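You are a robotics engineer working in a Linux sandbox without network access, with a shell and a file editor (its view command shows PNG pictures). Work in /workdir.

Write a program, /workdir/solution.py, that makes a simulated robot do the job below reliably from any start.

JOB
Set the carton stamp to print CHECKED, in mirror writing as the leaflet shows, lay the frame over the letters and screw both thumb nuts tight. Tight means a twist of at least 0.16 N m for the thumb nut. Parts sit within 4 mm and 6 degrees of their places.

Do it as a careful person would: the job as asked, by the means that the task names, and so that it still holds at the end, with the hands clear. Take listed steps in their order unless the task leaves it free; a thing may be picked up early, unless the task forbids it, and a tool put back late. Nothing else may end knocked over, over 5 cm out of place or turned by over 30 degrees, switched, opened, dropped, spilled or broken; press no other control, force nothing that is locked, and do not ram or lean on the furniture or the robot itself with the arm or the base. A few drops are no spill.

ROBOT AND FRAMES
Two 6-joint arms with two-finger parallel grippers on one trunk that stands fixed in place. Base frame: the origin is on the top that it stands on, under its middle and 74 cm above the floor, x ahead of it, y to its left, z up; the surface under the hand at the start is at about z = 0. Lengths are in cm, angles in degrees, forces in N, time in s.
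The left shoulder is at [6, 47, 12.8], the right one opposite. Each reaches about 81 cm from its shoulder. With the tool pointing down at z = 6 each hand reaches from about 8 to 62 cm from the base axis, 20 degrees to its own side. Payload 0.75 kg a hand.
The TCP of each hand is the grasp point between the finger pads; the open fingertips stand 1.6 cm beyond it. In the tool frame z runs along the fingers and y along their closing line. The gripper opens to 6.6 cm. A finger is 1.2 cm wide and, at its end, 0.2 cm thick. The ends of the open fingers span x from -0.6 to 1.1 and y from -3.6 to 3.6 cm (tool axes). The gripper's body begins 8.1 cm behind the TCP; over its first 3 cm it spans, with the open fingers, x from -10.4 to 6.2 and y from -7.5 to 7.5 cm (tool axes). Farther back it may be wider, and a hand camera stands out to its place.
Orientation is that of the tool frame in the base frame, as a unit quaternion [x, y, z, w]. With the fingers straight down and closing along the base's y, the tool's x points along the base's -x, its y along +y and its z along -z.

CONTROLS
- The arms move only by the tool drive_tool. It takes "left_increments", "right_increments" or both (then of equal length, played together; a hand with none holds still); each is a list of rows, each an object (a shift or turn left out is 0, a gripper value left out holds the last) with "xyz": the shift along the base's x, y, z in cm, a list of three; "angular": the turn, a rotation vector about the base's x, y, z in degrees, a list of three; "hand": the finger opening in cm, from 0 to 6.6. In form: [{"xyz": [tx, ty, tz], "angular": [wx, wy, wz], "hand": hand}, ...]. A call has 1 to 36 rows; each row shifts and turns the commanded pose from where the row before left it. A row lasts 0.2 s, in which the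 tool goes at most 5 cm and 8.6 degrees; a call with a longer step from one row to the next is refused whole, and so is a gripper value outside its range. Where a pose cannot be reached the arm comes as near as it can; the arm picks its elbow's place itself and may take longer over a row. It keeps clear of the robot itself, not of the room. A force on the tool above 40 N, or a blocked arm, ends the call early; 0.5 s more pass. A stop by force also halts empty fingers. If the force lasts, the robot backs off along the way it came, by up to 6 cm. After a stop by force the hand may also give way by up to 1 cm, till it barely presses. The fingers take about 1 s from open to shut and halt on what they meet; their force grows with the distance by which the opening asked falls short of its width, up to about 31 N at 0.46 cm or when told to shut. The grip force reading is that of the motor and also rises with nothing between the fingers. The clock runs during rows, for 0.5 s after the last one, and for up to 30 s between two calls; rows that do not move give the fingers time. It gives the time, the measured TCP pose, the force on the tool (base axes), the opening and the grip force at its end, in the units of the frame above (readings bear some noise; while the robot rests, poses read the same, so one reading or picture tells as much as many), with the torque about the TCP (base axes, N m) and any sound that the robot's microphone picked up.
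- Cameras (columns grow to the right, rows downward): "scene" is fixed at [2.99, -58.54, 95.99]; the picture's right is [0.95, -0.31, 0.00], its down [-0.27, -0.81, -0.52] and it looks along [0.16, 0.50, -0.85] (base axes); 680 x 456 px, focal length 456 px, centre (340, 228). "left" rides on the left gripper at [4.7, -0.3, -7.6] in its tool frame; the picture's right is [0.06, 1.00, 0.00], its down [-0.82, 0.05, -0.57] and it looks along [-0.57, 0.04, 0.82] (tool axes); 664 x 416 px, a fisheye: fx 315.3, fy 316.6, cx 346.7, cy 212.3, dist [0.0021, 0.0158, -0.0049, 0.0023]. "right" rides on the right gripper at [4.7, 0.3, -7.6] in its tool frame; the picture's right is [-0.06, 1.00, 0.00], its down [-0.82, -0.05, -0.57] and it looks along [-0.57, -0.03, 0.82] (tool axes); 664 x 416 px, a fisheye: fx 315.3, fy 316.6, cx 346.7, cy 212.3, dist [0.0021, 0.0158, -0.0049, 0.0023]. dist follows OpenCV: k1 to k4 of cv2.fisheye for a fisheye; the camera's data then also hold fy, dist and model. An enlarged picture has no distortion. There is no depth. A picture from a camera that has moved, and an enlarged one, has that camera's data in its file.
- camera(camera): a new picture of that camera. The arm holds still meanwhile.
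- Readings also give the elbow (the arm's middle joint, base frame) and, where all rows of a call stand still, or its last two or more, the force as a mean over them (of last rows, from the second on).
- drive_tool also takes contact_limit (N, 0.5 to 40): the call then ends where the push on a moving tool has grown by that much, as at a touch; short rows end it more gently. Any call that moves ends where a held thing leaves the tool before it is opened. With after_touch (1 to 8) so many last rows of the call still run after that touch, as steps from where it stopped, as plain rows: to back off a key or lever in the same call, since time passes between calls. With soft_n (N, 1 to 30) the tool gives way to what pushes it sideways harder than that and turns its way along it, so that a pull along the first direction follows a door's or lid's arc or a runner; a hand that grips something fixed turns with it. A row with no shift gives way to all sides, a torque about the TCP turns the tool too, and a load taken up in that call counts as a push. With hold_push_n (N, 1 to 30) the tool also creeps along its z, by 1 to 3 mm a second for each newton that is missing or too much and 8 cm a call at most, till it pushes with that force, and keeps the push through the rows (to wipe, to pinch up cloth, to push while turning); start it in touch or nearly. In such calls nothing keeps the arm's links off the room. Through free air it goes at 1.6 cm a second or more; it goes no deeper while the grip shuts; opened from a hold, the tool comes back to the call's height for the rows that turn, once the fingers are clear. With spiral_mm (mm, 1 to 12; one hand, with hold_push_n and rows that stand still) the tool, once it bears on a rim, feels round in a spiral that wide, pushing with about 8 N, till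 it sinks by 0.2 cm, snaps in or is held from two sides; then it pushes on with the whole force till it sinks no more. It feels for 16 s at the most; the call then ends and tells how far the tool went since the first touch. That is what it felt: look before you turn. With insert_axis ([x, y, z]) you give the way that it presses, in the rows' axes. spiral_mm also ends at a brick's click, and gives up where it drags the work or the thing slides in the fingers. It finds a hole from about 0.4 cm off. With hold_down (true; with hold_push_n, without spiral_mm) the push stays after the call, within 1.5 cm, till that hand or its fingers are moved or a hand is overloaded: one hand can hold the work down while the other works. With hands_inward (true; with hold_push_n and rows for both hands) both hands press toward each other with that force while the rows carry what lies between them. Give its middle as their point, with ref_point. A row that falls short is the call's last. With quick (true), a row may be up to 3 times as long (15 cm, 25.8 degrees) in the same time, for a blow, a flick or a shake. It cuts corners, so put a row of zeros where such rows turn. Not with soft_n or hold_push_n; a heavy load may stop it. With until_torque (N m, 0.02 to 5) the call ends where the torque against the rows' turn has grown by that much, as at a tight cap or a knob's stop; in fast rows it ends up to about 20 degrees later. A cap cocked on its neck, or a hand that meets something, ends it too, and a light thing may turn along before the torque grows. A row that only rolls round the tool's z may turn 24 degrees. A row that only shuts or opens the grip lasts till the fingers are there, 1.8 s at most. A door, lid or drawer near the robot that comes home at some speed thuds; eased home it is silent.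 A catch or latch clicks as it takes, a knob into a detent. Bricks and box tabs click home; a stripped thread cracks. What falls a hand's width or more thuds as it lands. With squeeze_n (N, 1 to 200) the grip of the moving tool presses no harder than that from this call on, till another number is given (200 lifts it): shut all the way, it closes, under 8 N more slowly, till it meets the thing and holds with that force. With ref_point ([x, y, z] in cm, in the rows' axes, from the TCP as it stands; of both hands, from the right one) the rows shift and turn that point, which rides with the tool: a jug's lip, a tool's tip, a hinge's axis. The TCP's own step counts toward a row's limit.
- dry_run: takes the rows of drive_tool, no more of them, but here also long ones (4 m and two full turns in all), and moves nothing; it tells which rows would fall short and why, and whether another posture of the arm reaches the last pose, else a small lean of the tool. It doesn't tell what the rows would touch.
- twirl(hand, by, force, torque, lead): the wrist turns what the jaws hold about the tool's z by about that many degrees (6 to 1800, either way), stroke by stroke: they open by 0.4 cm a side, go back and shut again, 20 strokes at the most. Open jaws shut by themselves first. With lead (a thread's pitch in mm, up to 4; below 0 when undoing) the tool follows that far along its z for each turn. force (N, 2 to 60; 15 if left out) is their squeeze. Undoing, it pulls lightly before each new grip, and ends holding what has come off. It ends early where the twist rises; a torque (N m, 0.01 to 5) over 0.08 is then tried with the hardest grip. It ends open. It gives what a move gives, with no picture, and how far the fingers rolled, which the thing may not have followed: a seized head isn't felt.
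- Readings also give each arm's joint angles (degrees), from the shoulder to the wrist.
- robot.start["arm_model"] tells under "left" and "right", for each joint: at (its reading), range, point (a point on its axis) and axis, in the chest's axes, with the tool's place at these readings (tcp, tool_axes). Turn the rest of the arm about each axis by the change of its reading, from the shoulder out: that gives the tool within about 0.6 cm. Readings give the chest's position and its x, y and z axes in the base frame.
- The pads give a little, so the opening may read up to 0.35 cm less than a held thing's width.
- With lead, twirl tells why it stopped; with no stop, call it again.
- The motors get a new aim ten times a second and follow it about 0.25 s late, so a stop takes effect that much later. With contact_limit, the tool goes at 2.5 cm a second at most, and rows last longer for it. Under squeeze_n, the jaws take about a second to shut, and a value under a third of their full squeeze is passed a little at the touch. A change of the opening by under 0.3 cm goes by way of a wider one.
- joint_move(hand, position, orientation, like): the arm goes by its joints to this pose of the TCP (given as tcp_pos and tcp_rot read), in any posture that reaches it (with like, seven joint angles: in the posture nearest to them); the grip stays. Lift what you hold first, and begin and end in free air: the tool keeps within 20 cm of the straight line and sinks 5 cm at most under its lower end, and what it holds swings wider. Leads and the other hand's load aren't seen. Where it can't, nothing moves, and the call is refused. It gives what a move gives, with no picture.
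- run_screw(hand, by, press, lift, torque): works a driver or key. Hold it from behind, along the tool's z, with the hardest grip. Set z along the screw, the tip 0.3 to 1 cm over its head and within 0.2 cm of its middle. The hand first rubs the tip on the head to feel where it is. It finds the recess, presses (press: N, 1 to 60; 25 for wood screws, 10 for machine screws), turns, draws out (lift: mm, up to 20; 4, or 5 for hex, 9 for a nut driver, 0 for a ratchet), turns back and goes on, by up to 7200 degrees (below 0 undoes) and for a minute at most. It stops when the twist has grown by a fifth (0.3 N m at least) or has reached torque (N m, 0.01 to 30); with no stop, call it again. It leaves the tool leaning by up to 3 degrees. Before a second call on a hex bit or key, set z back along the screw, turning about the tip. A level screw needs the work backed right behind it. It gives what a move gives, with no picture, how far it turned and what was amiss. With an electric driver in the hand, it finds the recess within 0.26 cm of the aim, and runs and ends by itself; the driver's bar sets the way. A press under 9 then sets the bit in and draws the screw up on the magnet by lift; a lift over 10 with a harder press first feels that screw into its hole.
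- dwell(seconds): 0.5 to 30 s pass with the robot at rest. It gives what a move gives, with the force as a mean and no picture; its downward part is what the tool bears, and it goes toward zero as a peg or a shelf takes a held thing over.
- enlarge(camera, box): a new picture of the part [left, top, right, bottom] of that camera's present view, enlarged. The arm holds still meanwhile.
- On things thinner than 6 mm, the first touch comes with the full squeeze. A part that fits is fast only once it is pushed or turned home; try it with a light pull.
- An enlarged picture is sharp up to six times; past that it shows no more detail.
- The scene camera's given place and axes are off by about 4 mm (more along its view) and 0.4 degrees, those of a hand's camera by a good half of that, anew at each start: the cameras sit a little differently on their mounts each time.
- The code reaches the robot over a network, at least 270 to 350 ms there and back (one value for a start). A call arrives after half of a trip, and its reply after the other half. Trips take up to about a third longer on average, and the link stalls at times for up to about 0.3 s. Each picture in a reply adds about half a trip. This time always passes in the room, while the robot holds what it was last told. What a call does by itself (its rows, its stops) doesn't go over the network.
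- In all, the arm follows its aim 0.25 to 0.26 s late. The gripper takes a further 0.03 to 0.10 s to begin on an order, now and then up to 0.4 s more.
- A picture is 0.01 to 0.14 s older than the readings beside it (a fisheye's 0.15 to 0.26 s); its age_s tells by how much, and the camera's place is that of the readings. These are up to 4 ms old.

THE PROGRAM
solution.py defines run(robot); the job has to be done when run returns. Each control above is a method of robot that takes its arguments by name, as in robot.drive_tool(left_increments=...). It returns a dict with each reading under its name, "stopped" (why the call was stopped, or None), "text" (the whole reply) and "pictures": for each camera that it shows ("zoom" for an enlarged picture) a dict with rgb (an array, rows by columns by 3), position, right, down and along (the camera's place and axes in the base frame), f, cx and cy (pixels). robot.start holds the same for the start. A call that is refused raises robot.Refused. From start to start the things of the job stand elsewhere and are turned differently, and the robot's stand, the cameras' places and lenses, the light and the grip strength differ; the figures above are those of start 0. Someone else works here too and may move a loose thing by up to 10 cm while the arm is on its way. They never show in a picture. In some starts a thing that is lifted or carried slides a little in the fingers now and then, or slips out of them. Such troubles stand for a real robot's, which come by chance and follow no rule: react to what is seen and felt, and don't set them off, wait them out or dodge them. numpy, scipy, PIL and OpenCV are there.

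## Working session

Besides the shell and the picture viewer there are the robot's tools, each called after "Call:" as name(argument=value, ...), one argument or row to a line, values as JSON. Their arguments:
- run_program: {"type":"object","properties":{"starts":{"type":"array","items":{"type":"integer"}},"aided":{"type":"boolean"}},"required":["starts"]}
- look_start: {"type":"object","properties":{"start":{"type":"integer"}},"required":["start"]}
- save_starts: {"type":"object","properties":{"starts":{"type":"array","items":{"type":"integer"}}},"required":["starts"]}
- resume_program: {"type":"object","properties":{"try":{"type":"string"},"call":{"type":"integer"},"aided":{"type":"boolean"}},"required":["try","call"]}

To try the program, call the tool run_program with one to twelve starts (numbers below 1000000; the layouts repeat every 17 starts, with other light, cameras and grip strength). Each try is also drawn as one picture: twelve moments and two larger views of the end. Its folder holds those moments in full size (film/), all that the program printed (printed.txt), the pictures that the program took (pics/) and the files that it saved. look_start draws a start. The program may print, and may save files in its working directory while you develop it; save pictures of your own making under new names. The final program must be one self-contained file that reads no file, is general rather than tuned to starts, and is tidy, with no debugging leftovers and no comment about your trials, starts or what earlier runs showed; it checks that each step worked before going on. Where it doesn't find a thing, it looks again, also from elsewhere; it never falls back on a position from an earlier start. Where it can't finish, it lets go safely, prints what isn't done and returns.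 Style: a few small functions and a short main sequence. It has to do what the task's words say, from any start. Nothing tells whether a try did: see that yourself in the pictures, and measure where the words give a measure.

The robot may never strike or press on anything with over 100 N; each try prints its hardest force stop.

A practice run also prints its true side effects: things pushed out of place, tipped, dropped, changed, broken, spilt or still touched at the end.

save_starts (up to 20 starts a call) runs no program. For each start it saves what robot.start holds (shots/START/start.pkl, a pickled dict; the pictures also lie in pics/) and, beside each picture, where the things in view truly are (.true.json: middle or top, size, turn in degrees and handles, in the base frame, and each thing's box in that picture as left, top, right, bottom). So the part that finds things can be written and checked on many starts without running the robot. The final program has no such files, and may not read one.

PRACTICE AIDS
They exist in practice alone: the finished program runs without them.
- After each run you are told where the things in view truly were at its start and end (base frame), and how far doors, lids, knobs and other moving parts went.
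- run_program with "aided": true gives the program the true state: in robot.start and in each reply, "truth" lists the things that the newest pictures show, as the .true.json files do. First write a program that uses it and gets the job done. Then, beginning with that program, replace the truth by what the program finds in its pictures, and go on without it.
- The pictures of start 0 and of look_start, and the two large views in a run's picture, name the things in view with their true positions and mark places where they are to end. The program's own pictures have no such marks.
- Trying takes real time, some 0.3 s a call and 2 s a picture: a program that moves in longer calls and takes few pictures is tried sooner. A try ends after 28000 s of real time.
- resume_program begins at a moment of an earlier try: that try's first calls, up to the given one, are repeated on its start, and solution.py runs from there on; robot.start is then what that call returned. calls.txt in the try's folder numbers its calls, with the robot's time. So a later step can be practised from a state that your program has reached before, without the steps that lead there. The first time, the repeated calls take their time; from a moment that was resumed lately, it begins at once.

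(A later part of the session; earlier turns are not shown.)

```bash
cd /workdir && sed -n 1,520p solution.py
```

```text
"""Set the carton stamp to print CHECKED, lay the frame over the letters and screw both thumb nuts tight.

Lengths are in cm and angles in degrees. A pose is a 4 x 4 matrix; a small motion is a 6-vector (shift, turn).
The arm's readings are off by some degrees, so each fit is made by measuring both parts with the hand camera.
"""
import collections
import contextlib
import functools
import itertools

import cv2
import numpy as np
from scipy.spatial.transform import Rotation

inv = np.linalg.inv
norm = np.linalg.norm


class Trouble(Exception):
    """A step has not worked."""


# ------------------------------------------------------------------ geometry

def pose(at=(0, 0, 0), turn=(0, 0, 0)):
    T = np.eye(4)
    T[:3, :3] = cv2.Rodrigues(np.radians(np.array(turn, float)))[0]
    T[:3, 3] = at
    return T


def nudge(T, motion):
    """T shifted, and turned about its own origin, in the base's axes."""
    out = pose(T[:3, 3] + motion[:3], motion[3:])
    out[:3, :3] = out[:3, :3] @ T[:3, :3]
    return out


def gap(A, B):
    """The motion that takes A to B."""
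    return np.r_[B[:3, 3] - A[:3, 3], Rotation.from_matrix(B[:3, :3] @ A[:3, :3].T).as_rotvec(degrees=True)]


def raised(T, height):
    return pose((0, 0, height)) @ T


def backed(tool, distance):
    return tool @ pose((0, 0, -distance))


def yawed(T, angles):
    """T turned on the spot about the vertical by each of the angles."""
    return [nudge(T, np.r_[np.zeros(5), angle]) for angle in angles]


def apply(T, points):
    return points @ T[:3, :3].T + T[:3, 3]


def unit(v):
    return v / (norm(v, axis=-1, keepdims=True) + 1e-12)


def tipping(a, b):
    """The shortest turn that takes the direction a to b."""
    axis = np.cross(a, b)
    return unit(axis) * np.degrees(np.arctan2(norm(axis), np.dot(a, b)))


def spread(*sigmas):
    return np.diag(np.square(sigmas))


def wrap(angle):
    return (angle + 180) % 360 - 180


def heading(v):
    return np.degrees(np.arctan2(v[1], v[0]))


def grid(*axes):
    return np.array(list(itertools.product(*axes)), float)


def box(x, y):
    return [(x, y), (-x, y), (-x, -y), (x, -y)]


def ring(radius, x=0.0, corners=16):
    return [(x + radius * np.cos(a), radius * np.sin(a)) for a in np.arange(corners) * 2 * np.pi / corners]


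def mirrored(half):
    return half + [(x, -y) for x, y in half[::-1] if y]


# ------------------------------------------------------------------ what the things look like

# CREASE and RIM are edges that show only as a change of brightness or of hue, either way.
BLUE, WHITE, GOLD, WOOD, DARK, CREASE, RIM = range(7)
UP = np.array([0.0, 0.0, 1.0])


def prism_edges(corners, z0, z1, step):
    """Samples along a prism's edges: the point, the edge's direction and the normals of its two faces."""
    sides = unit(np.cross(np.c_[np.roll(corners, -1, 0) - corners, 0 * corners[:, 0]], UP))
    for a, b, side, before in zip(corners, np.roll(corners, -1, 0), sides, np.roll(sides, 1, 0)):
        for p, q, other in (((*a, z1), (*b, z1), UP), ((*a, z0), (*b, z0), -UP), ((*a, z0), (*a, z1), before)):
            p, q = np.array(p), np.array(q)
            count = round(norm(q - p) / step + 0.2)
            yield from ((*(p + (q - p) * (i + 0.5) / count), *unit(q - p), *side, *other) for i in range(count))


class Shape:
    """Coloured prisms (colour, z0, z1, outline, *holes) inside a box of the given half sizes.

    The edges are sampled at the given step; slop tells how far they may appear from their true places.
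    The prisms in blank have no edges of their own and only hide others."""
    CELL = 0.04

    def __init__(self, name, half, step, slop, *prisms, blank=()):
        self.name, self.half, self.slop, self.prisms = name, np.array(half, float), slop, prisms
        self.solids, edges = [], []
        for number, (colour, z0, z1, *rings) in enumerate((*prisms, *blank)):
            rings = [np.array(r, np.float32) for r in rings]
            mask = np.zeros(np.int32(2 * self.half[1::-1] / self.CELL) + 9, np.uint8)
            cv2.fillPoly(mask, [np.int32(16 * self.cells(r)) for r in rings], 1, shift=4)
            self.solids.append((colour, z0, z1, mask))
            for k, r in enumerate(rings if number < len(prisms) else ()):
                corners = r if (cv2.contourArea(r, True) > 0) == (k == 0) else r[::-1]
                edges += [(*edge, colour) for edge in prism_edges(corners, z0, z1, step)]
        edges = np.array(edges)
        inner = edges[:, :3] + 0.08 * (edges[:, 9:12] - edges[:, 6:9])
        edges = edges[(self.colour_at(inner) != edges[:, 12]) | (edges[:, 11] == 0)]
        self.points, self.along, self.face1, self.face2 = np.split(edges[:, :12], 4, 1)
        self.colours = edges[:, 12].astype(int)
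        self.corners = grid(*[(-h, h) for h in self.half])
        self.parts = [self.corners + 0.08 * np.sign(self.corners)]

    def cells(self, points):
        return (points[..., :2] + self.half[:2]) / self.CELL + 4

    def colour_at(self, points):
        column, row = np.moveaxis(np.rint(self.cells(points)).astype(int), -1, 0)
        found = np.full(row.shape, -1)
        for colour, z0, z1, mask in self.solids:
            inside = mask[row.clip(0, len(mask) - 1), column.clip(0, mask.shape[1] - 1)] > 0
            found[inside & (z0 < points[..., 2]) & (points[..., 2] < z1)] = colour
        return found

    def outline(self, T, eye, most=2000, creases=False):
        """Points where a colour of the shape ends as seen from eye, their outward normals and the colour.

        With creases, all edges of white and golden parts are given, as creases and rims."""
        rays = unit(self.points - apply(inv(T), eye))
        facing = np.array([(rays * face).sum(1) < 0 for face in (self.face1, self.face2)]).sum(0)
        colours = np.array([BLUE, CREASE, RIM, WOOD, DARK])[self.colours] if creases else self.colours
        sharp = (colours >= CREASE) & ((self.face1 * self.face2).sum(1) < 0.5)
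        keep = np.flatnonzero((facing == 1) | (facing == 2) & sharp)
        keep = keep[::len(keep) // most + 1]
        points, rays, colours = self.points[keep], rays[keep], colours[keep]
        normals = unit(np.cross(rays, self.along[keep]))
        outward = (self.face1 + self.face2)[keep]
        normals *= np.copysign(1, (normals * outward).sum(1))[:, None]
        depths = np.arange(-3, 3, 0.1)
        beside = points + 0.07 * np.where((colours >= CREASE)[:, None], outward, normals)
        met = self.colour_at(beside[:, None] + depths[:, None] * rays[:, None])
        seen = ~((met == colours[:, None]) | (met >= 0) & (depths < -0.15)).any(1)
        return apply(T, points[seen]), normals[seen] @ T[:3, :3].T, colours[seen]


def border(side, end, z):
    """The corners of four bars about an opening, from the ranges (x, y) of one side bar and of one end bar."""
    return [grid(x, y, z) * [way, way, 1] for x, y in (side, end) for way in (1, -1)]


def letter_block(name, half_width, *glyph):
    return Shape(name, (half_width, 1.8, 1.35), 0.1, 0.015, (WHITE, -1.35, -0.84, box(half_width, 1.8)),
                 (WHITE, -0.84, 1.06, box(half_width, 1.39)), (BLUE, 1.14, 1.355, *glyph))


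BLOCKS = {block.name: block for block in (
    letter_block("D", 0.975,
                 mirrored([(0.83, 1.15), (0.2, 1.15), (-0.16, 1.12), (-0.47, 0.95), (-0.69, 0.67), (-0.79, 0.35),
                           (-0.82, 0)]),
                 mirrored([(0.45, 0.77), (0.15, 0.77), (-0.06, 0.74), (-0.27, 0.6), (-0.4, 0.33), (-0.43, 0)])),
    letter_block("E", 0.82,
                 [(0.68, 1.15), (-0.62, 1.15), (-0.62, 0.78), (0.33, 0.78), (0.33, 0.21), (-0.55, 0.21),
                  (-0.55, -0.17), (0.33, -0.17), (0.33, -0.78), (-0.67, -0.78), (-0.67, -1.15), (0.68, -1.15)]),
    letter_block("K", 0.93,
                 [(0.79, 1.15), (0.43, 1.15), (0.43, 0.11), (-0.32, 1.15), (-0.73, 1.15), (-0.02, 0.17),
                  (-0.79, -1.15), (-0.37, -1.15), (0.21, -0.11), (0.43, -0.32), (0.43, -1.15), (0.79, -1.15)]),
    letter_block("C", 0.885,
                 [(-0.73, 0.54), (-0.59, 0.87), (-0.36, 1.09), (-0.05, 1.16), (0.29, 1.1), (0.58, 0.85), (0.72, 0.44),
                  (0.76, 0), (0.72, -0.44), (0.58, -0.85), (0.29, -1.1), (-0.05, -1.16), (-0.36, -1.09), (-0.6, -0.85),
                  (-0.74, -0.51), (-0.46, -0.35), (-0.31, -0.67), (-0.05, -0.8), (0.22, -0.7), (0.38, -0.38),
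                  (0.42, 0), (0.38, 0.38), (0.22, 0.7), (-0.05, 0.8), (-0.29, 0.68), (-0.44, 0.42)]),
    letter_block("H", 1.02,
                 mirrored([(0.88, 1.15), (0.44, 1.15), (0.44, 0.185), (-0.44, 0.185), (-0.44, 1.15), (-0.88, 1.15)])),
    letter_block("A", 1.06,
                 [(0.23, 1.15), (-0.23, 1.15), (-0.93, -1.15), (-0.54, -1.15), (-0.37, -0.56), (0.37, -0.56),
                  (0.54, -1.15), (0.93, -1.15)],
                 [(0, 0.76), (-0.3, -0.19), (0.3, -0.19)]))}
LETTERS = list(BLOCKS.values())
WORD = "CHECKED"
STAMP_TOP, CHANNEL_END, CHANNEL_DEPTH, STUD = 9.1, 6.53, 0.6, 9.95
NUT = Shape("nut", (1.25, 1.25, 0.6), 0.1, 0.03, (GOLD, -0.6, 0.6, ring(1.225, corners=32), ring(0.33)))
FRAME = Shape("frame", (11.2, 2.6, 0.2), 0.15, 0.02,
              (BLUE, -0.2, 0.2, box(11.2, 2.6), box(6.65, 1.53), ring(0.35, STUD), ring(0.35, -STUD)))
FRAME.parts = border(((-11.3, 11.3), (1.47, 2.68)), ((6.6, 11.3), (-2.68, 2.68)), (-0.25, 0.25))
LEAFLET = Shape("leaflet", (21, 14.85, 0.1), 1.0, 0.2, (WHITE, -0.05, 0.05, box(21, 14.85)))

# The things' places, counted from the middle of the stamp's face. The word is set from its last letter on.
TYPE = [BLOCKS[letter] for letter in reversed(WORD)]
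LETTER_PLACES = [pose((2 * sum(before.half[0] for before in TYPE[:k]) + block.half[0] - CHANNEL_END,
                       0, block.half[2] - CHANNEL_DEPTH)) for k, block in enumerate(TYPE)]
FRAME_PLACE, NUT_PLACES = pose((0, 0, 0.2)), [pose((x, 0, 1.0)) for x in (STUD, -STUD)]
PARTS = [*TYPE, FRAME, NUT, NUT]

# The gripper in its tool frame: the open tips, one shut finger as a stack of rectangles (z, x0, x1, y0, y1), the body.
FINGER_END = 1.6
TIP = np.array([(0.75, 3.3), (0.75, 3.5), (0.17, 5.48), (-1.9, 4.2), (-0.22, 3.3)])
OPEN_TIPS = Shape("fingertips", (2, 6, 0.1), 0.05, 0.02, (DARK, -0.02, 0.02, TIP), (DARK, -0.02, 0.02, TIP * [1, -1]))
SECTIONS = np.array([(1.65, -0.3, 0.85, -0.05, 0.3), (-4.5, -3.2, 2.2, 0.35, 2.8), (-7.2, -3.2, 3, 0.8, 4.5)])
FINGER = np.concatenate([grid((x0, (x0 + x1) / 2, x1), (y0, y1), [z]) for z, x0, x1, y0, y1
                         in np.r_[np.linspace(*SECTIONS[:2], 10), np.linspace(*SECTIONS[1:], 4)[1:]]])
BODY = np.concatenate([grid(np.linspace(-10.4, -3, 6), (-3.5, 0, 3.5), [-8.1]),
                       grid((-3.2, 0, 3.2), np.linspace(-7.5, 7.5, 11), (-7.2, -10)),
                       grid((4, 6.2), (-2, 0, 2), [-6.8]), grid([-11.5], (-3, 0, 3), (-9, -11, -13)),
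                       grid((-5, 5), (-5, 5), (-12, -16, -20, -24))])


@functools.cache
def stamp_shape(letters=0, framed=False):
    """The stamp's face with so many letters in it. The last letter has play, so it is no landmark."""
    face = (BLUE, 0, 0.4, *FRAME.prisms[0][3:]) if framed else (WHITE, -0.06, -0.02, box(11.5, 2.8), box(6.55, 1.89))
    glyphs = [(BLUE, 1.89, 2.105, *[np.add(r, T[:2, 3]) for r in block.prisms[2][3:]])
              for block, T in zip(TYPE[:-1][:letters], LETTER_PLACES)]
    half = CHANNEL_END if letters == len(TYPE) else sum(block.half[0] for block in TYPE[:letters])
    bodies = [(WHITE, -0.6, top, np.add(box(half + 0.05, y), (half - CHANNEL_END, 0)))
              for top, y in ((-0.01, 1.88), (1.81, 1.39))]
    return Shape("stamp", (11.5, 2.8, 2.2), 0.15, 0.035, face, *glyphs, blank=bodies if letters else ())


def fingers(opening):
    return [(FINGER + [0, opening / 2, 0]) * [1, side, 1] for side in (1, -1)]


# ------------------------------------------------------------------ pictures

# share: how much of the visible outline lies on edges; blue: the same for its blue part; seen: how much is in view.
Fit = collections.namedtuple("Fit", "shape pose covariance share blue seen")
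NO_FIT = Fit(None, None, None, 0, 0, 0)


def ramp(value, zero, one):
    return np.clip((value - zero) / (one - zero), 0, 1)


def camera_pose(picture):
    T = pose(picture["position"])
    T[:3, :3] = Rotation.from_matrix(np.stack([picture[k] for k in ("right", "down", "along")], 1)).as_matrix()
    return T


def project(lens, camera, points):
    x, y, z = np.moveaxis(np.float32(apply(inv(camera), points)), -1, 0)
    if lens.get("model") == "fisheye":
        r = np.hypot(x, y) + 1e-9
        angle = np.arctan2(r, z)
        scale = angle * np.polyval([*lens["dist"][::-1], 1], np.minimum(angle * angle, 2)) / r
    else:
        scale = 1 / np.maximum(z, 0.5)
    columns, rows = x * scale * lens["f"] + lens["cx"], y * scale * lens.get("fy", lens["f"]) + lens["cy"]
    return np.float32(np.stack([columns - 0.5, rows - 0.5], -1))


def tones(rgb):
    """How much redder than blue each pixel is, and how bright."""
    smooth = cv2.GaussianBlur(rgb.astype(np.float32), (0, 0), 0.8) + 4
    return np.log(smooth[..., 0] / smooth[..., 2]), smooth.mean(-1)


def table_tone(rgb):
    warmth, light = tones(rgb)
    lit = light > 0.6 * np.percentile(light, 85)
    wood = lit & (abs(warmth - np.percentile(warmth[lit], 80)) < 0.15)
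    return np.median(warmth[wood]), np.median(light[wood])


class View:
    """A picture split into the things' colours, and the pose of its camera. Hidden pixels are NaN."""

    def __init__(self, picture, camera, table):
        self.lens, self.camera, self.screen = picture, camera, None
        warmth, light = tones(picture["rgb"])
        warmth, light = warmth - table[0], light / table[1]
        pale, gold = ramp(warmth, -0.08, -0.36), ramp(warmth, 0.35, 0.8)
        blue, shade = ramp(warmth, -0.52, -1.0) * ramp(light, 0.03, 0.06), -np.log(light + 0.2)
        white, wood = pale * ramp(light, 0.2, 0.7), (1 - pale - gold) * ramp(light, 0.2, 0.35)
        self.maps = np.float32([blue, white, gold, wood, shade, shade, warmth])

    @property
    def eye(self):
        return self.camera[:3, 3]

    def project(self, points):
        return project(self.lens, self.camera, points)

    def hide(self, points, fill=np.nan):
        mask = np.zeros(self.maps.shape[1:], np.uint8)
        cv2.fillConvexPoly(mask, cv2.convexHull(np.int32(self.project(points))), 1)
        self.maps[:, mask > 0] = fill

    def outline(self, shape, T, **options):
        """The shape's outline, but for what lies behind the screen, a (shape, pose) in the foreground."""
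        points, normals, colours = shape.outline(T, self.eye, **options)
        if self.screen is None:
            return points, normals, colours
        rays = points[:, None] + np.arange(0.15, 4, 0.15)[:, None] * unit(self.eye - points)[:, None]
        seen = (self.screen[0].colour_at(apply(inv(self.screen[1]), rays)) < 0).all(1)
        return points[seen], normals[seen], colours[seen]

    def read(self, points, colours):
        """The share of its colour at each row of points."""
        pixels, values = self.project(points), np.zeros(points.shape[:2], np.float32)
        for colour in set(colours):
            rows = colours == colour
            values[rows] = cv2.remap(self.maps[colour], pixels[rows], None, cv2.INTER_LINEAR, borderValue=np.nan)
        return values


def search(views, shape, poses, reach, step):
    """Slide each pose over the table; gives (contrast along the outline, pose) at the best shift of each."""
    shifts = grid(*[np.arange(-reach, reach + step / 2, step)] * 2, [0])
    found = []
    for T in poses:
        total, seen, count = 0, 0, 0
        for view in views:
            points, normals, colours = view.outline(shape, T, most=400 if shape.name == "stamp" else 150)
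            inner, outer = (view.read((points + side * 0.7 * step * normals)[:, None] + shifts, colours)
                            for side in (-1, 1))
            contrast = inner - outer
            total, seen, count = total + np.nansum(contrast, 0), seen + np.isfinite(contrast).sum(0), len(points)
        score = total / (0.6 * seen + 0.4 * np.maximum(seen, min(count, 150)) + 1e-6)
        found.append((score.max(), pose(shifts[score.argmax()]) @ T))
    return sorted(found, key=lambda f: -f[0])


def edge_offsets(view, points, normals, colours, reach):
    """How far outside each point its colour ends, a pixel's size there, and the edge's strength (NaN if hidden)."""
    pixel = norm(points - view.eye, axis=1) / view.lens["f"]
    step = np.maximum(reach / 10, 0.6 * pixel)
    ticks = np.arange(-12.5, 13)
    profile = view.read(points[:, None] + (ticks * step[:, None])[..., None] * normals[:, None], colours)
    fall = np.nan_to_num(profile[:, :-1] - profile[:, 1:])
    fall = np.where((colours >= CREASE)[:, None], abs(fall), fall.clip(0))
    windows = np.lib.stride_tricks.sliding_window_view(fall, 5, 1)
    best = (windows @ [1, 2, 3, 2, 1] * np.exp(-(np.arange(-10, 11) / 11) ** 2)).argmax(1)
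    window = windows[np.arange(len(points)), best]
    offsets = (best - 10 + window @ np.arange(-2, 3) / (window.sum(1) + 1e-6)) * step
    return offsets, pixel, window.sum(1) + 0 * profile[:, 9:17].sum(1)


def fit(view, shape, start, expected, doubt, reach):
    """Pull the shape's outline onto the picture's edges, against the covariance doubt of the expected pose."""
    T, prior = start, inv(doubt)
    for k, band in enumerate(reach * np.array([1, 0.7, 0.5, 0.4, 0.35, 0.3, 0.25, 0.15])):
        points, normals, colours = view.outline(shape, T, creases=k > 2 and shape.name != "stamp")
        if k <= 2 and shape in LETTERS and (colours == BLUE).sum() > 60:
            points, normals, colours = (a[colours == BLUE] for a in (points, normals, colours))
        offsets, pixel, strength = edge_offsets(view, points, normals, colours, band)
        seen, noise = np.isfinite(strength), shape.slop + 0.8 * pixel
        trust = np.nan_to_num(ramp(strength, 0.08, 0.35)) * 30 / max(seen.sum(), 30)
        slopes = np.c_[normals, np.radians(np.cross(points - T[:3, 3], normals))]
        motion, error = np.zeros(6), gap(T, expected)
        for width in (0.6, 0.3, 0.2, 0.15):
            misses = (offsets - slopes @ motion) / np.maximum(width * band, noise)
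            weights = trust / (1 + misses ** 2) ** 1.5 / noise ** 2
            covariance = inv(prior + slopes.T * weights @ slopes)
            motion = covariance @ (prior @ error + slopes.T * weights @ offsets)
        T = nudge(T, motion)
    met = (strength > 0.12) & (abs(offsets) < 2 * noise)
    share, blue = ((met & part).sum() / ((seen & part).sum() + 10) for part in (True, colours == BLUE))
    return Fit(shape, T, covariance, share, blue, seen.mean())


def locate(view, shape, expected, doubt, reach):
    """Fit the shape where it is expected and, if that isn't convincing, at the likeliest place within reach."""
    found = fit(view, shape, expected, expected, doubt, 0.3)
    if found.share < 0.9 and reach:
        _, start = search([view], shape, yawed(expected, reach * np.arange(-2, 3)), reach, reach / 7)[0]
        other = fit(view, shape, start, expected, doubt, 0.3 + 0.2 * reach)
        if other.share - 0.03 > found.share:
            return other
    return found


# ------------------------------------------------------------------ the arms

POINT_DOWN = pose(turn=(0, 180, 0))
TRAVEL_HEIGHT, LOOK_BACK = 18.3, 7.0


def row(motion):
    return {"xyz": motion[:3].tolist(), "angular": motion[3:].tolist()}


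class Thing:
    def __init__(self, shape, T, sure=False):
        self.shape, self.pose, self.sure = shape, T, sure

    @property
    def at(self):
        return self.pose[:3, 3]

    def hull(self, margin=0.0):
        return apply(self.pose, self.shape.corners + margin * np.sign(self.shape.corners))


class Alignment:
    """Kalman filter for the stamp's place and for how far each hand truly lies from its reading.

    A hand's error is a sum of six smooth terms in its posture and a local term that fades away from the last picture.
    The state holds these seven small motions for each hand, and then the stamp's x, y and heading."""
    SIGMAS = np.repeat([(0.5, 4), *[(0.3, 1.3)] * 3, *[(0.06, 0.3)] * 2, (0.08, 0.4)], 3, axis=1).ravel()

    def __init__(self):
        self.state, self.covariance = np.zeros(87), spread(*self.SIGMAS, *self.SIGMAS, 5, 5, 20)
        self.first_stamp = None

    @property
    def stamp(self):
        x, y, yaw = self.state[84:]
        return nudge(self.first_stamp, np.array([x, y, 0, 0, 0, yaw]))

    @staticmethod
    def nearness(A, B):
        distance = norm(gap(A, B) / [10, 10, 10, 80, 80, 80])
        return 0.99 * np.exp(-0.1 * distance - distance ** 2)

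    def slopes(self, arm, reading):
        out = reading[:3, 3] - arm.shoulder
        azimuth, roll = heading(out), np.radians(heading(reading[:3, 1]) - heading(out))
        terms = [1, (norm(out[:2]) - 45) / 20, out[2] / 15, (abs(azimuth) - 55) / 45, np.cos(roll), np.sin(roll),
                 self.nearness(arm.looked_from, reading)]
        H = np.zeros((6, 87))
        H[:, 42 * arm.number:][:, :42] = np.kron(terms, np.kron(np.eye(2), pose(turn=(0, 0, azimuth))[:3, :3]))
        return H

    def error(self, arm, reading):
        return self.slopes(arm, reading) @ self.state

    def loosen(self, arm):
        """Trust the hand's place less, after a picture that didn't agree with it."""
        local = np.arange(36, 42) + 42 * arm.number
        self.covariance[local, local] += 16 * self.SIGMAS[36:] ** 2

    def advance(self, arm, reading):
        kept, local = np.ones(87), np.arange(36, 42) + 42 * arm.number
        kept[local] = self.nearness(arm.looked_from, reading)
        self.state, self.covariance = kept * self.state, kept * self.covariance * kept[:, None]
        self.covariance[local, local] += (1 - kept[local] ** 2) * self.SIGMAS[36:] ** 2
        arm.looked_from = reading

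    def measure(self, view, shape, expected, sigmas, reach=0.0):
        """Fit a thing that is expected within these sigmas and learn from it; gives its pose, or None if no fit."""
        self.advance(view.arm, view.reading)
        lever = np.eye(6)
        lever[:3, 3:] = np.cross(np.radians(np.eye(3)), expected[:3, 3] - view.reading[:3, 3]).T
        H = -lever @ self.slopes(view.arm, view.reading)
        H[[0, 1, 5], [84, 85, 86]] = shape.name == "stamp"
        doubt = H @ self.covariance @ H.T + spread(*sigmas)
        found = locate(view, shape, expected, doubt, reach)
        surprise = gap(expected, found.pose)
        least = 0.45 + 0.3 * ramp(norm(surprise / [1, 1, 1, 3, 3, 3]), 0.5, 1.3)
        if found.share < least or surprise @ inv(doubt) @ surprise > 60:
            return None
        gain = self.covariance @ H.T @ inv(doubt)
        self.state = self.state + gain @ surprise
        self.covariance = self.covariance - gain @ (doubt - found.covariance) @ gain.T
        before = view.camera
        return view.refresh().camera @ inv(before) @ found.pose


class HandView(View):
    """A picture from a hand, without the fingers."""

    def __init__(self, arm, picture, reading):
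        self.arm, self.reading = arm, reading
        super().__init__(picture, None, arm.tone)
        self.refresh()
        for finger in fingers(arm.opening):
            self.hide(apply(self.tool, finger))

    def refresh(self):
        self.tool = self.arm.truly(self.reading)
        self.camera = self.tool @ self.arm.mount
        return self


class Arm:
    """One arm with its hand camera. Poses given to it and taken from it are true poses, as far as they are known."""
    UPPER, FORE, HAND = 30.6, 30.0, 20.0

    def __init__(self, robot, side, alignment):
        self.robot, self.side, self.alignment, self.number = robot, side, alignment, int(side == "right")
        self.shoulder = np.add(robot.start["arm_model"][side]["point"][1], robot.start["chest position"])
        self.held, self.grip, self.barred = None, None, []
        self.note(robot.start)
        self.looked_from, self.fisheye = self.reading, robot.start["pictures"][side]
        self.tone, self.mount = table_tone(self.fisheye["rgb"]), inv(self.reading) @ camera_pose(self.fisheye)

    def calibrate(self, views):
        """Find where the camera truly sits, by the open fingertips that all these pictures have in common."""
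        view = View(dict(self.fisheye, rgb=np.median([view.lens["rgb"] for view in views], 0)), self.mount, self.tone)
        poses = [pose((0, 0, FINGER_END + z)) for z in np.arange(-1.2, 1.3, 0.15)]
        _, start = search([view], OPEN_TIPS, poses, 1.2, 0.1)[0]
```

```bash
cd /workdir && sed -n 520,1020p solution.py
```

```text
        _, start = search([view], OPEN_TIPS, poses, 1.2, 0.1)[0]
        tips = fit(view, OPEN_TIPS, start, start, spread(*[0.3] * 6), 0.3).pose
        self.mount = pose((0, 0, FINGER_END)) @ inv(tips) @ self.mount

    def note(self, reply):
        self.reading, self.opening = pose(reply[self.side + "_tcp_pos"]), reply[self.side + "_grip_width"]
        self.reading[:3, :3] = Rotation.from_quat(reply[self.side + "_tcp_rot"]).as_matrix()
        self.push = reply[self.side + "_contact_force"][2]
        self.twist = -self.reading[:3, 2] @ reply[self.side + "_moment"]

    def truly(self, reading):
        return nudge(reading, self.alignment.error(self, reading))

    def as_read(self, T):
        return nudge(T, -self.alignment.error(self, nudge(T, -self.alignment.error(self, T))))

    @property
    def tool(self):
        return self.truly(self.reading)

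    def posture(self, reading):
        """The stretch from shoulder to wrist, the wrist's bend and roll, and the arm's heading."""
        wrist = reading[:3, 3] - self.HAND * reading[:3, 2] - self.shoulder
        stretch, level = norm(wrist), unit(wrist * [1, 1, 0])
        cosine = (stretch ** 2 + self.FORE ** 2 - self.UPPER ** 2) / (2 * stretch * self.FORE)
        slope = np.arcsin(wrist[2] / stretch) - np.arccos(np.clip(cosine, -1, 1))
        forearm = level * np.cos(slope) + UP * np.sin(slope)
        hinge = unit(np.cross(forearm, reading[:3, 2])) @ reading[:3, :3]
        bend, roll = np.degrees(np.arccos(forearm @ reading[:3, 2])), np.degrees(np.arctan2(-hinge[0], hinge[1]))
        return stretch, bend, roll, heading(wrist)

    def strain(self, T):
        """0 for an easy pose, growing toward the arm's limits, infinite beyond them."""
        stretch, bend, roll, _ = self.posture(self.as_read(T))
        within = 16 < stretch < 60 and 20 < bend < 124 and abs(roll) < 172
        if not within or any(norm((T - other) * [9, 9, 9, 1]) < 2 for other in self.barred):
            return np.inf
        marginal = stretch > 59 or bend > 122 or abs(roll) > 168
        return ramp(stretch, 55, 59) ** 2 + ramp(abs(roll), 145, 168) ** 2 + 10 * marginal

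    def leaned(self, reading):
        """The pose, with the tool leaning outward as far as it takes to reach it."""
        axis = np.cross(unit((reading[:3, 3] - self.shoulder) * [1, 1, 0]), UP)
        for _ in range(30):
            stretch, bend, *_ = self.posture(reading)
            if stretch > 58.5 or bend > 120:
                reading = nudge(reading, np.r_[0, 0, 0, 2 * axis])
        return reading

    def unwound(self, reading):
        """A pose as place, lean and heading, the heading counted so that the wrist never rolls through its stop."""
        lean = tipping(-UP, reading[:3, 2])
        _, _, roll, azimuth = self.posture(reading)
        yaw = heading((pose(turn=-lean) @ reading)[:3, 1]) - 90
        return np.r_[reading[:3, 3], lean[:2], azimuth + roll + wrap(yaw - azimuth - roll)]

    def path(self, readings, step, turn):
        """Rows that go in straight lines through these read poses, with a halt at each corner."""
        marks, rows = [self.unwound(T) for T in (self.reading, *readings)], []
        for a, b in zip(marks, marks[1:]):
            count = int(max(norm(b[:3] - a[:3]) / step, norm(b[3:] - a[3:]) / turn)) + 1
            poses = [pose(m[:3], (*m[3:5], 0)) @ pose(turn=(0, 0, m[5])) for m in np.linspace(a, b, count + 1)]
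            rows += [row(gap(A, B)) for A, B in zip(poses, poses[1:])] + [{}]
        return rows[:-1]

    def route(self, goal):
        """Read poses that lead up and across the table, above everything on it, to over this one."""
        return [self.leaned(raised(T, max(0, TRAVEL_HEIGHT - T[2, 3]))) for T in (self.reading, goal)]

    def reaches(self, T):
        """Whether the hand can go in along its axis to just under T, clear of its limits and of the robot itself."""
        goal = self.as_read(raised(T, -0.4))
        lookout = backed(goal, LOOK_BACK)
        rows = self.path([*self.route(lookout), lookout, goal], 20, 40)
        short = f" {len(rows)} (" in self.robot.dry_run(**{self.side + "_increments": rows})["text"]
        self.barred += [T] * short
        return not short

    def drive(self, rows, **options):
        for first in range(0, len(rows), 36):
            reply = self.robot.drive_tool(**{self.side + "_increments": rows[first:first + 36]}, **options)
            self.note(reply)
            if self.held and (self.opening < 1.0 or "left the tool" in (reply["stopped"] or "")):
                name, self.held = self.held.shape.name, None
                raise Trouble(f"the {name} has slipped out of the fingers")
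            if reply["stopped"]:
                return reply["stopped"]

    def glide(self, reading, step=4.0):
        """Go straight to this read pose, without correction."""
        stopped = self.drive(self.path([reading], step, 7.5))
        if stopped:
            raise Trouble(f"the {self.side} arm was stopped: {stopped}")

    def travel(self, T, settle=0.5, level=False):
        """Go along the route and come down to T. With level, a mere turn is made on the spot."""
        goal = self.as_read(T)
        if norm(gap(self.reading, goal)[:2]) > 2.5 or norm(gap(self.reading, goal)[3:]) > 20 and not level:
            up, over = self.route(goal)
            if self.reading[2, 3] < TRAVEL_HEIGHT - 2:
                self.glide(up, step=3)
            self.glide(over)
        if settle:
            self.move(T, settle)

    def move(self, T, within=0.1):
        """Go straight to T and correct till the hand is there, or just over what it has touched there."""
        goal, lag = self.as_read(T), np.zeros(6)
        for _ in range(6):
            before, miss = self.reading, gap(self.reading, goal)
            if norm(miss[:2]) < within and abs(miss[2]) < 0.08 + within and norm(miss[3:]) < 0.4 + 3 * within:
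                return
            if norm(miss[:3]) < 1.5:
                miss[:3] = np.clip(miss[:3], -2 - lag[:3], 2 - lag[:3])
            guard = {"contact_limit": 20} if -4 < miss[2] < -0.8 else {}
            stopped = self.drive(self.path([nudge(before, miss)], 2, 7.5), **guard)
            lag += miss - gap(before, self.reading)
            if stopped or self.push > 8:
                self.glide(raised(self.reading, 0.25))
                if self.reading[2, 3] > goal[2, 3] + 0.7 or norm(gap(self.reading, goal)[:2]) > within + 1:
                    raise Trouble("something is in the hand's way")
                goal[2, 3] = max(goal[2, 3], self.reading[2, 3])
        if norm(gap(self.reading, goal)[:3]) > within + 0.7:
            raise Trouble(f"the {self.side} hand does not get to its goal")

    def sink(self, T, step=0.25):
        """Come down to T in short steps, each corrected sideways, till the hand is there or rests on something.

        The joints then keep turning one way, so their backlash doesn't throw the hand aside."""
        goal, resting = self.as_read(T), 0
        for _ in range(30):
            miss, touching = gap(self.reading, goal), self.push > 4.5
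            resting += touching
            if miss[2] > -0.12 or resting > 3:
                return
            self.glide(nudge(self.reading, np.r_[0.7 * miss[:2], -step * (not touching), 0.7 * miss[3:]]))

    def open(self, width):
        self.held = None
        self.drive([{"hand": min(width, 6.6)}])

    def close(self, squeeze=200):
        self.drive([{"hand": 0}], squeeze_n=squeeze)

    def roll(self, angle, step, pitch=0.0, **options):
        """Turn clockwise about the tool's axis, advancing by pitch with each full turn."""
        count = int(np.ceil(abs(angle) / step))
        return self.drive([row(np.kron([pitch / 360, 1], self.reading[:3, 2]) * angle / count)] * count, **options)

    def press(self, force, rows, way=-UP):
        """Creep along this true direction till the hand pushes with that force."""
        way = self.reading[:3, :3] @ self.tool[:3, :3].T @ way
        return self.drive([{}] * rows, hold_push_n=force, insert_axis=way.tolist())

    def look(self, points=None, least=110):
        """A picture from this hand; enlarged about the points, if there are any."""
        if points is None:
            picture = self.robot.camera(camera=self.side)["pictures"][self.side]
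        else:
            height, width = self.fisheye["rgb"].shape[:2]
            pixels = project(self.fisheye, self.tool @ self.mount, points).clip(0, (width, height))
            size = np.clip(np.ptp(pixels, axis=0).max(), least, height - 2)
            corner = ((pixels.min(0) + pixels.max(0) - size) / 2).clip(0, (width - size, height - size))
            window = np.int32([*corner, *corner + size]).tolist()
            picture = self.robot.enlarge(camera=self.side, box=window)["pictures"]["zoom"]
        return HandView(self, picture, self.reading)


# ------------------------------------------------------------------ finding the things

UPRIGHT, OVERTURNED = (0, 0, 0), pose(turn=(180, 0, 0))
LYING = ((0, 90, 0), (0, -90, 0), (102, 0, 0), (-102, 0, 0), (180, 0, 0))
SIDES = {"left": 1, "right": -1}
# Places (x, y on the arm's own side, heading) from which a hand surveys the table, and others for a second look.
STATIONS = ([(22, 6, 0), (37, 9, 0), (45, 24, 0), (30, 24, 0), (15, 22, 0), (1, 22, 0)],
            [(8, 6, 60), (28, 4, 90), (40, 14, 120), (44, 36, 0), (27, 38, 0), (9, 26, 150)])
# Later tours are shifted, since from any one place a thing may be hidden or mirror the lamp.
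TOURS = [np.add(stations, (x, y, 0)) for x, y in ((0, 0), (-3, 7), (7, 1), (-3, -6)) for stations in STATIONS]
# What gives things away: their shapes (none: upright letters), a colour, its least share, the height and the areas
# of its patches, how far the things usually lie above their floor, and the least share of a fit that counts.
Clue = collections.namedtuple("Clue", "shapes colour level height areas lift least")
CLUES = (Clue([FRAME], BLUE, 0.5, 1.9, (25, 260), 0.8, 0.7), Clue([], BLUE, 0.12, 2.7, (0.3, 5), 0, 0.72),
         Clue([NUT], GOLD, 0.4, 0.8, (2, 14), 0, 0.66), Clue(LETTERS, WHITE, 0.6, 1.8, (2, 25), 0, 0.66),
         Clue(LETTERS, BLUE, 0.12, 1.5, (0.15, 5), 0, 0.66))


def resting(shape, at, turn, yaw):
    """The shape's pose when it rests on the point at, turned over by turn and then about the vertical."""
    T = pose(turn=(0, 0, yaw)) @ pose(turn=turn)
    return pose(at - UP * (shape.points @ T[2, :3]).min()) @ T


def plan_view(view, colour, middle, steps):
    """A level square of points about middle, and the share of the colour at each."""
    points = np.stack(np.broadcast_arrays(steps, steps[:, None], 0), -1) + middle
    return points, view.read(points, np.full(len(steps), colour))


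def blobs(view, colour, level, height, areas):
    """Middles of the patches of this colour, taken to lie at that height, with an area (cm2) in the given range."""
    steps = np.arange(-0.9, 0.9, 0.006) * max(view.eye[2] - height, 25)
    points, shares = plan_view(view, colour, np.r_[view.eye[:2], height], steps)
    mask = cv2.morphologyEx(np.uint8(shares > level), cv2.MORPH_CLOSE, np.ones((3, 3)))
    _, _, stats, middles = cv2.connectedComponentsWithStats(mask)
    return [points[int(row + 0.5), int(column + 0.5)] for size, (column, row) in zip(stats[1:, 4], middles[1:])
            if areas[0] < size * (steps[1] - steps[0]) ** 2 < areas[1]]


@functools.cache
def template(block, yaw):
    points = np.stack(np.broadcast_arrays(np.arange(-16, 17) / 10, np.arange(-16, 17)[:, None] / 10, 1.3), -1)
    return cv2.GaussianBlur(np.float32(block.colour_at(apply(pose(turn=(0, 0, -yaw)), points)) == BLUE), (0, 0), 0.7)


def read_letter(view, top):
    """The upright block whose letter best matches the picture about the point top; its share is how well it does."""
    points, blue = plan_view(view, BLUE, top, np.arange(-26, 27) / 10)
    tries = []
    for block, yaw in itertools.product(LETTERS, range(0, 360, 6)):
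        matches = cv2.matchTemplate(np.nan_to_num(blue), template(block, yaw), cv2.TM_CCOEFF_NORMED)
        _, match, _, (column, row) = cv2.minMaxLoc(matches)
        tries.append((match, block, pose(points[row + 16, column + 16] - block.half * UP, (0, 0, yaw))))
    match, block, T = max(tries, key=lambda t: t[0])
    found = fit(view, block, T, T, spread(1, 1, 0.5, 3, 3, 8), 0.3)
    return found._replace(share=match * (found.blue > 0.45))


def attitudes(shape):
    """The ways in which the shape usually lies and all other ways, as turns, and the headings to try with each."""
    if shape is FRAME:
        return [UPRIGHT], grid(range(-60, 61, 30), range(-60, 61, 15), [0]), range(0, 180, 5)
    if shape is NUT:
        return [UPRIGHT], grid((22, 45, 67, 90), [0], [0]), range(0, 360, 20)
    return LYING, [(*turn, 0) for tilt in range(25, 160, 26) for turn in ring(tilt, corners=10)], range(0, 360, 15)


def recognise(view, at, shape, floor, plausible):
    """The best plausible fit of the shape, lying in any way at the height floor, on the line of sight through at."""
    (*stages, yaws), reach, best = attitudes(shape), 5.0 if shape is FRAME else 1.5, NO_FIT
    for turns, tilt, handicap in zip(stages, (3, 15), (0, 0.08)):
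        poses = [resting(shape, floor * UP, turn, yaw) for turn in turns for yaw in yaws]
        for T in poses:
            T[:3, 3] = view.eye + (at - view.eye) * (T[2, 3] - view.eye[2]) / (at[2] - view.eye[2])
        facing = [T for T in poses if shape is not FRAME or abs(T[:3, 2] @ unit(at - view.eye)) > 0.3]
        ranked = search([view], shape, facing, reach, reach / 7)
        for T in [T for score, T in ranked[:4 + len(poses) // 40] if score > 0.2]:
            found = fit(view, shape, T, T, spread(1, 1, 0.7, tilt, tilt, 12), min(0.3 * reach, 1))
            if found.share - handicap > best.share and found.pose[2, 3] < STAMP_TOP + 4.5 and plausible(found):
                best = found._replace(share=found.share - handicap)
        if best.share > 0.8:
            break
    return best._replace(share=best.share - 0.012 * (shape in LETTERS) * max(0, norm(at - view.eye) - 37))


def refit(view, shape, T):
    """Fit a shape that was last seen in the pose T."""
    reach, circular = 2.0 if shape is FRAME else 1.4, shape is NUT and abs(T[2, 2]) > 0.9
    _, start = search([view], shape, yawed(T, [0] if circular else range(-12, 13, 3)), reach, reach / 10)[0]
    return fit(view, shape, start, start, spread(1, 1, 0.7, 4, 4, 1 if circular else 8), 0.4)


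def upright(T):
    return T[2, 2] > 0.9


def distinct(found):
    """Whether a fit is well in view. On the stamp, whose metal looks like the blocks, a block's letter has to show."""
    return found.seen > 0.7 and (found.shape not in LETTERS or found.pose[2, 3] < STAMP_TOP or found.blue > 0.4)


def oriented(view, T):
    """A nut's pose with its axis the right way round; its hole is countersunk on the underside."""
    facing = T[:3, 2] @ unit(view.eye - T[:3, 3])
    middles = grid(*[np.arange(-4, 5) / 100] * 2, [np.copysign(0.6, facing)])[:, None]
    circles = [[(*point, 0) for point in ring(radius, corners=48)] for radius in (0.39, 0.43, 0.47, 0.51)]
    shades = np.array([view.read(apply(T, middles + circle), np.full(len(middles), CREASE)) for circle in circles])
    rim, plain = np.median(np.nan_to_num(abs(shades[::2] - shades[1::2])), axis=2).max(1)
    return T @ OVERTURNED if abs(facing) > 0.3 and (rim > plain + 0.035) == (facing > 0) else T


class Scene:
    """What is known of the table: the stamp, the leaflet, the loose things and the things already in place."""

    def __init__(self, robot):
        self.robot, self.alignment = robot, Alignment()
        self.arms = [Arm(robot, side, self.alignment) for side in ("right", "left")]
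        self.views, self.loose, self.placed, self.frame_rests = [], [], [], []
        self.leaflet, self.busy, self.tours = None, self.arms[1], itertools.cycle(TOURS)

    @property
    def stamp(self):
        return self.alignment.stamp

    @property
    def landmark(self):
        names = [thing.shape.name for thing in self.placed]
        return stamp_shape(sum(name in BLOCKS for name in names), FRAME.name in names)

    @property
    def fallen(self):
        """The loose things that lie on the stamp."""
        return [thing for thing in self.loose if thing.at[2] > STAMP_TOP]

    def use(self, arm):
        """Park the other arm before this one works."""
        if self.busy is not arm:
            self.busy.travel(pose((24, 42 * SIDES[self.busy.side], 26)) @ POINT_DOWN, settle=0)
        self.busy = arm
        return arm

    def tour(self, stations):
        views = []
        for arm in self.arms:
            arm.open(6.6)
            side, looks = SIDES[arm.side], []
            for x, y, yaw in stations:
                self.use(arm).travel(pose((x, y * side, 31), (0, 0, -yaw * side)) @ POINT_DOWN, settle=0)
                looks.append(arm.look())
            if not self.views:
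                arm.calibrate(looks)
            views += [HandView(arm, view.lens, view.reading) for view in looks]
        return views

    def survey(self):
        views = self.tour(next(self.tours))
        self.views = (self.views + views)[-24:]
        if self.alignment.first_stamp is None:
            views = self.views
            if not self.find_stamp():
                return False
            self.find_leaflet()
        self.scan(views)
        return True

    def take_stock(self):
        """Survey the table, again and from elsewhere if need be; tells whether the stamp was found."""
        for _ in TOURS:
            with contextlib.suppress(Trouble, self.robot.Refused):
                if self.survey():
                    return True
        return False

    def find_stamp(self):
        """The stamp gives itself away by its wooden channel."""
        tries = [(*search([view], stamp_shape(), yawed(pose(at), range(-180, 0, 5)), 2, 0.4)[0], view)
                 for view in self.views for at in blobs(view, WOOD, 0.5, STAMP_TOP, (25, 80))]
        for score, T, view in sorted(tries, key=lambda t: -t[0])[:3]:
            self.alignment.first_stamp = T
            if score > 0.3 and self.sight_stamp(view, 1.5):
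                for other in sorted(self.views, key=lambda v: norm(v.eye - T[:3, 3])):
                    self.sight_stamp(other.refresh(), 3)
                return True
        self.alignment.first_stamp = None
        return False

    def sight_stamp(self, view, reach):
        """Bring the hand's place and the stamp's into agreement."""
        for thing in self.placed:
            if thing.shape is NUT:
                view.hide(apply(self.stamp, thing.hull(0.1)))
        sigmas = 0.02, 0.02, 0.02, 0.1, 0.1, 0.1
        return self.alignment.measure(view, self.landmark, self.stamp, sigmas, reach) is not None

    def find_leaflet(self):
        views = [view.refresh() for view in self.views if view.eye[0] > 20]
        poses = [resting(LEAFLET, np.array([x, y, 0]), (63, 0, 0), yaw)
                 for x, y, yaw in grid((48, 64), (-24, -8, 8), range(-118, -60, 7))]
        _, T = search(views, LEAFLET, poses, 8, 1.15)[0]
        _, self.leaflet = search(views, LEAFLET, yawed(T, range(-6, 7, 2)), 2, 0.5)[0]

    def surroundings(self):
        """Boxes (pose, half sizes, rounding) for the leaflet and the robot's own feet."""
        leaflet = self.leaflet @ pose((0, 0, -2)), (21.3, 15, 2.3), 0
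        pole = [(pose(), (0, 0, 1.5), 4.6), (pose((0, 0, 4), (0, -25, 0)), (0, 0, 60), 2.6)]
        return [leaflet, *pole] + [(pose(arm.shoulder * [1, 1, 0]), (0, 0, 12), 8) for arm in self.arms]

    def fixtures(self):
        """Boxes for all that stands fast: the surroundings and the stamp in its stand."""
        halves = (12.1, 3.6, 8.3), (11.5, 2.8, STAMP_TOP), (12.5, 4.3, 0.4), (14.8, 1.2, 0.8)
        stand = [(raised(self.stamp, -STAMP_TOP), half, 0) for half in halves]
        studs = [(self.stamp @ pose((x, 0, 0.5)), (0, 0, 0.7), 0.3) for x in (STUD, -STUD)]
        return self.surroundings() + stand + studs

    def things(self, but=None):
        """Boxes for the things; the frame's takes in its rest."""
        boxes = [(thing.pose, thing.shape.half + (0, 1.4 * (thing.shape is FRAME), 0), 0)
                 for thing in self.loose if thing is not but]
        return boxes + [(self.stamp @ thing.pose, thing.shape.half, 0) for thing in self.placed]

    def missing(self, shapes):
        """Those of these shapes that the job needs more of than are known."""
        known = collections.Counter(thing.shape for thing in self.loose + self.placed)
        return [shape for shape in collections.Counter(PARTS) - known if shape in shapes]

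    def plausible(self, found):
        """Whether a fit is well in view and has room beside all that is known."""
        at = found.pose[None, :3, 3]
        free = at[0, 2] > STAMP_TOP or at[0, 2] > -0.8 and clearance(at, self.fixtures()) > 0.9 * found.shape.half.min()
        return free and distinct(found) and clearance(at, self.things()) > 0.15

    def patches(self, views, clue, floor):
        """Patches on that floor that nothing known accounts for: of each, the nearest three sights (view, point)."""
        top, seeds = [(self.stamp, (12, 3.4, 3), 0)], []
        screens = self.surroundings() if FRAME in clue.shapes else self.fixtures() + top
        hulls = [thing.hull(0.4) for thing in self.loose]
        hulls += [apply(self.stamp, thing.hull()) for thing in self.placed if thing.shape is not FRAME]
        for view in views:
            rest = HandView(view.arm, view.lens, view.reading)
            for hull in hulls:
                rest.hide(hull)
            for at in blobs(rest, clue.colour, clue.level, floor + clue.height, clue.areas):
                in_sight = clearance(np.linspace(at, view.eye, 60), screens) > 0
                on_table = in_sight and -10 < at[0] < 66 and abs(at[1]) < 58
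                if clearance(at[None], top) == 0 if floor else on_table:
                    seeds.append((view, at))
        seeds.sort(key=lambda seed: norm(seed[1] - seed[0].eye))
        while seeds:
            at, reach = seeds[0][1], np.sqrt(clue.areas[1]).clip(2.5, 7)
            group, seeds = ([seed for seed in seeds if (norm(seed[1] - at) < reach) == same] for same in (True, False))
            yield group[:3]

    def scan(self, views):
        """Add the loose things, on the table or on the stamp, that these pictures show and that are not yet known."""
        views = [view.refresh() for view in views]
        for clue, floor in itertools.product(CLUES, (0, STAMP_TOP)):
            if floor and clue.colour == WHITE:
                continue
            for group in self.patches(views, clue, floor):
                best = NO_FIT
                for (view, at), shape in itertools.product(group, self.missing(clue.shapes) if clue.shapes else [None]):
                    if best.share < 0.85:
                        found = (recognise(view, at, shape, floor + clue.lift, self.plausible) if shape
                                 else read_letter(view, at))
                        best = found if found.share > best.share and self.plausible(found) else best
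                if best.share > clue.least:
                    self.loose.append(Thing(best.shape, best.pose))

    def identify(self, view, thing):
        """The best fit for a thing seen from close by; it may have toppled, or be another letter than was thought."""
        guesses, block = [thing], thing.shape in LETTERS
        if block and not thing.sure:
            read = read_letter(view, thing.at + UP * (1.35 if upright(thing.pose) else 2.7 - thing.at[2]))
            if read.share > 0.8:
                guesses = [read] if upright(thing.pose) else [read, thing]
        fits = [refit(view, guess.shape, guess.pose) for guess in guesses]
        fits = [found for found in fits if not (block and upright(found.pose) and found.blue < 0.7)]
        if not any(found.share > 0.75 or found.blue > 0.85 for found in fits):
            floor = apply(thing.pose, thing.shape.points)[:, 2].min()
            fits += [recognise(view, thing.at, shape, floor, distinct)
                     for shape in {thing.shape, *self.missing(LETTERS * block)}]
        return max(fits, key=lambda found: found.share, default=NO_FIT)

    def inspect(self, arm, thing):
        """Measure a loose thing from close by. If it isn't there as expected, take stock of what is."""
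        view = arm.look(thing.hull(1.2 if upright(thing.pose) else 1.8))
        found = self.identify(view, thing)
        in_place = [apply(self.stamp, other.at) for other in self.placed if other.shape is found.shape]
        if found.share < 0.55 or any(norm(at - found.pose[:3, 3]) < 1.7 for at in in_place):
            self.loose = [other for other in self.loose
                          if other is not thing and (other.sure or norm(other.at - thing.at) > 4)]
            self.scan([arm.look()])
            raise Trouble(f"the {thing.shape.name} is not where it was seen")
        T = oriented(view, found.pose) if found.shape is NUT else found.pose
        tilt, levelled = tipping(T[:3, 2], UP), None
        if norm(tilt) < 4:
            level = nudge(T, np.r_[0, 0, 0, tilt])
            levelled = self.alignment.measure(view, found.shape, level, (3, 3, 3, 0.3, 0.3, 30))
        thing.shape, thing.pose, thing.sure = found.shape, T if levelled is None else levelled, upright(T)

    def look_around(self, at):
        """Look at this part of the table from three sides."""
        arm = self.use(min(self.arms, key=lambda arm: norm(at - arm.shoulder) - 15 * (arm is self.busy)))
        arm.open(6.6)
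        out, views = (at - arm.shoulder) * [1, 1, 0], []
        lookout = arm.shoulder * [1, 1, 0] + unit(out) * np.clip(norm(out) - 3, 22, 48) + 25 * UP
        for turn in (-50, 0, 50):
            tool = pose(lookout, (0, 0, heading(out) + turn)) @ POINT_DOWN
            if clearance(apply(tool, BODY), self.fixtures()) > 2:
                arm.travel(tool, settle=0)
                views.append(arm.look())
        self.scan(views)


def bare(views, at, unseen):
    """Whether each point of the table about at shows as wood in one of the views; hidden points count as unseen."""
    points = np.array([(*point, 0) for radius in (1, 2, 3) for point in ring(radius)]) + at
    wood = [np.nan_to_num(view.read(points[None], np.array([WOOD]))[0], nan=unseen) for view in views]
    return np.max(wood, axis=0).min() > 0.5


def clearance(points, boxes):
    """How far the points stay from the boxes."""
    least = np.inf
    for T, half, rounding in boxes:
        out = np.maximum(abs((points - T[:3, 3]) @ T[:3, :3]) - half, 0)
        least = min(least, np.sqrt((out * out).sum(1).min()) - rounding)
    return least


# ------------------------------------------------------------------ choosing grips and resting places
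```

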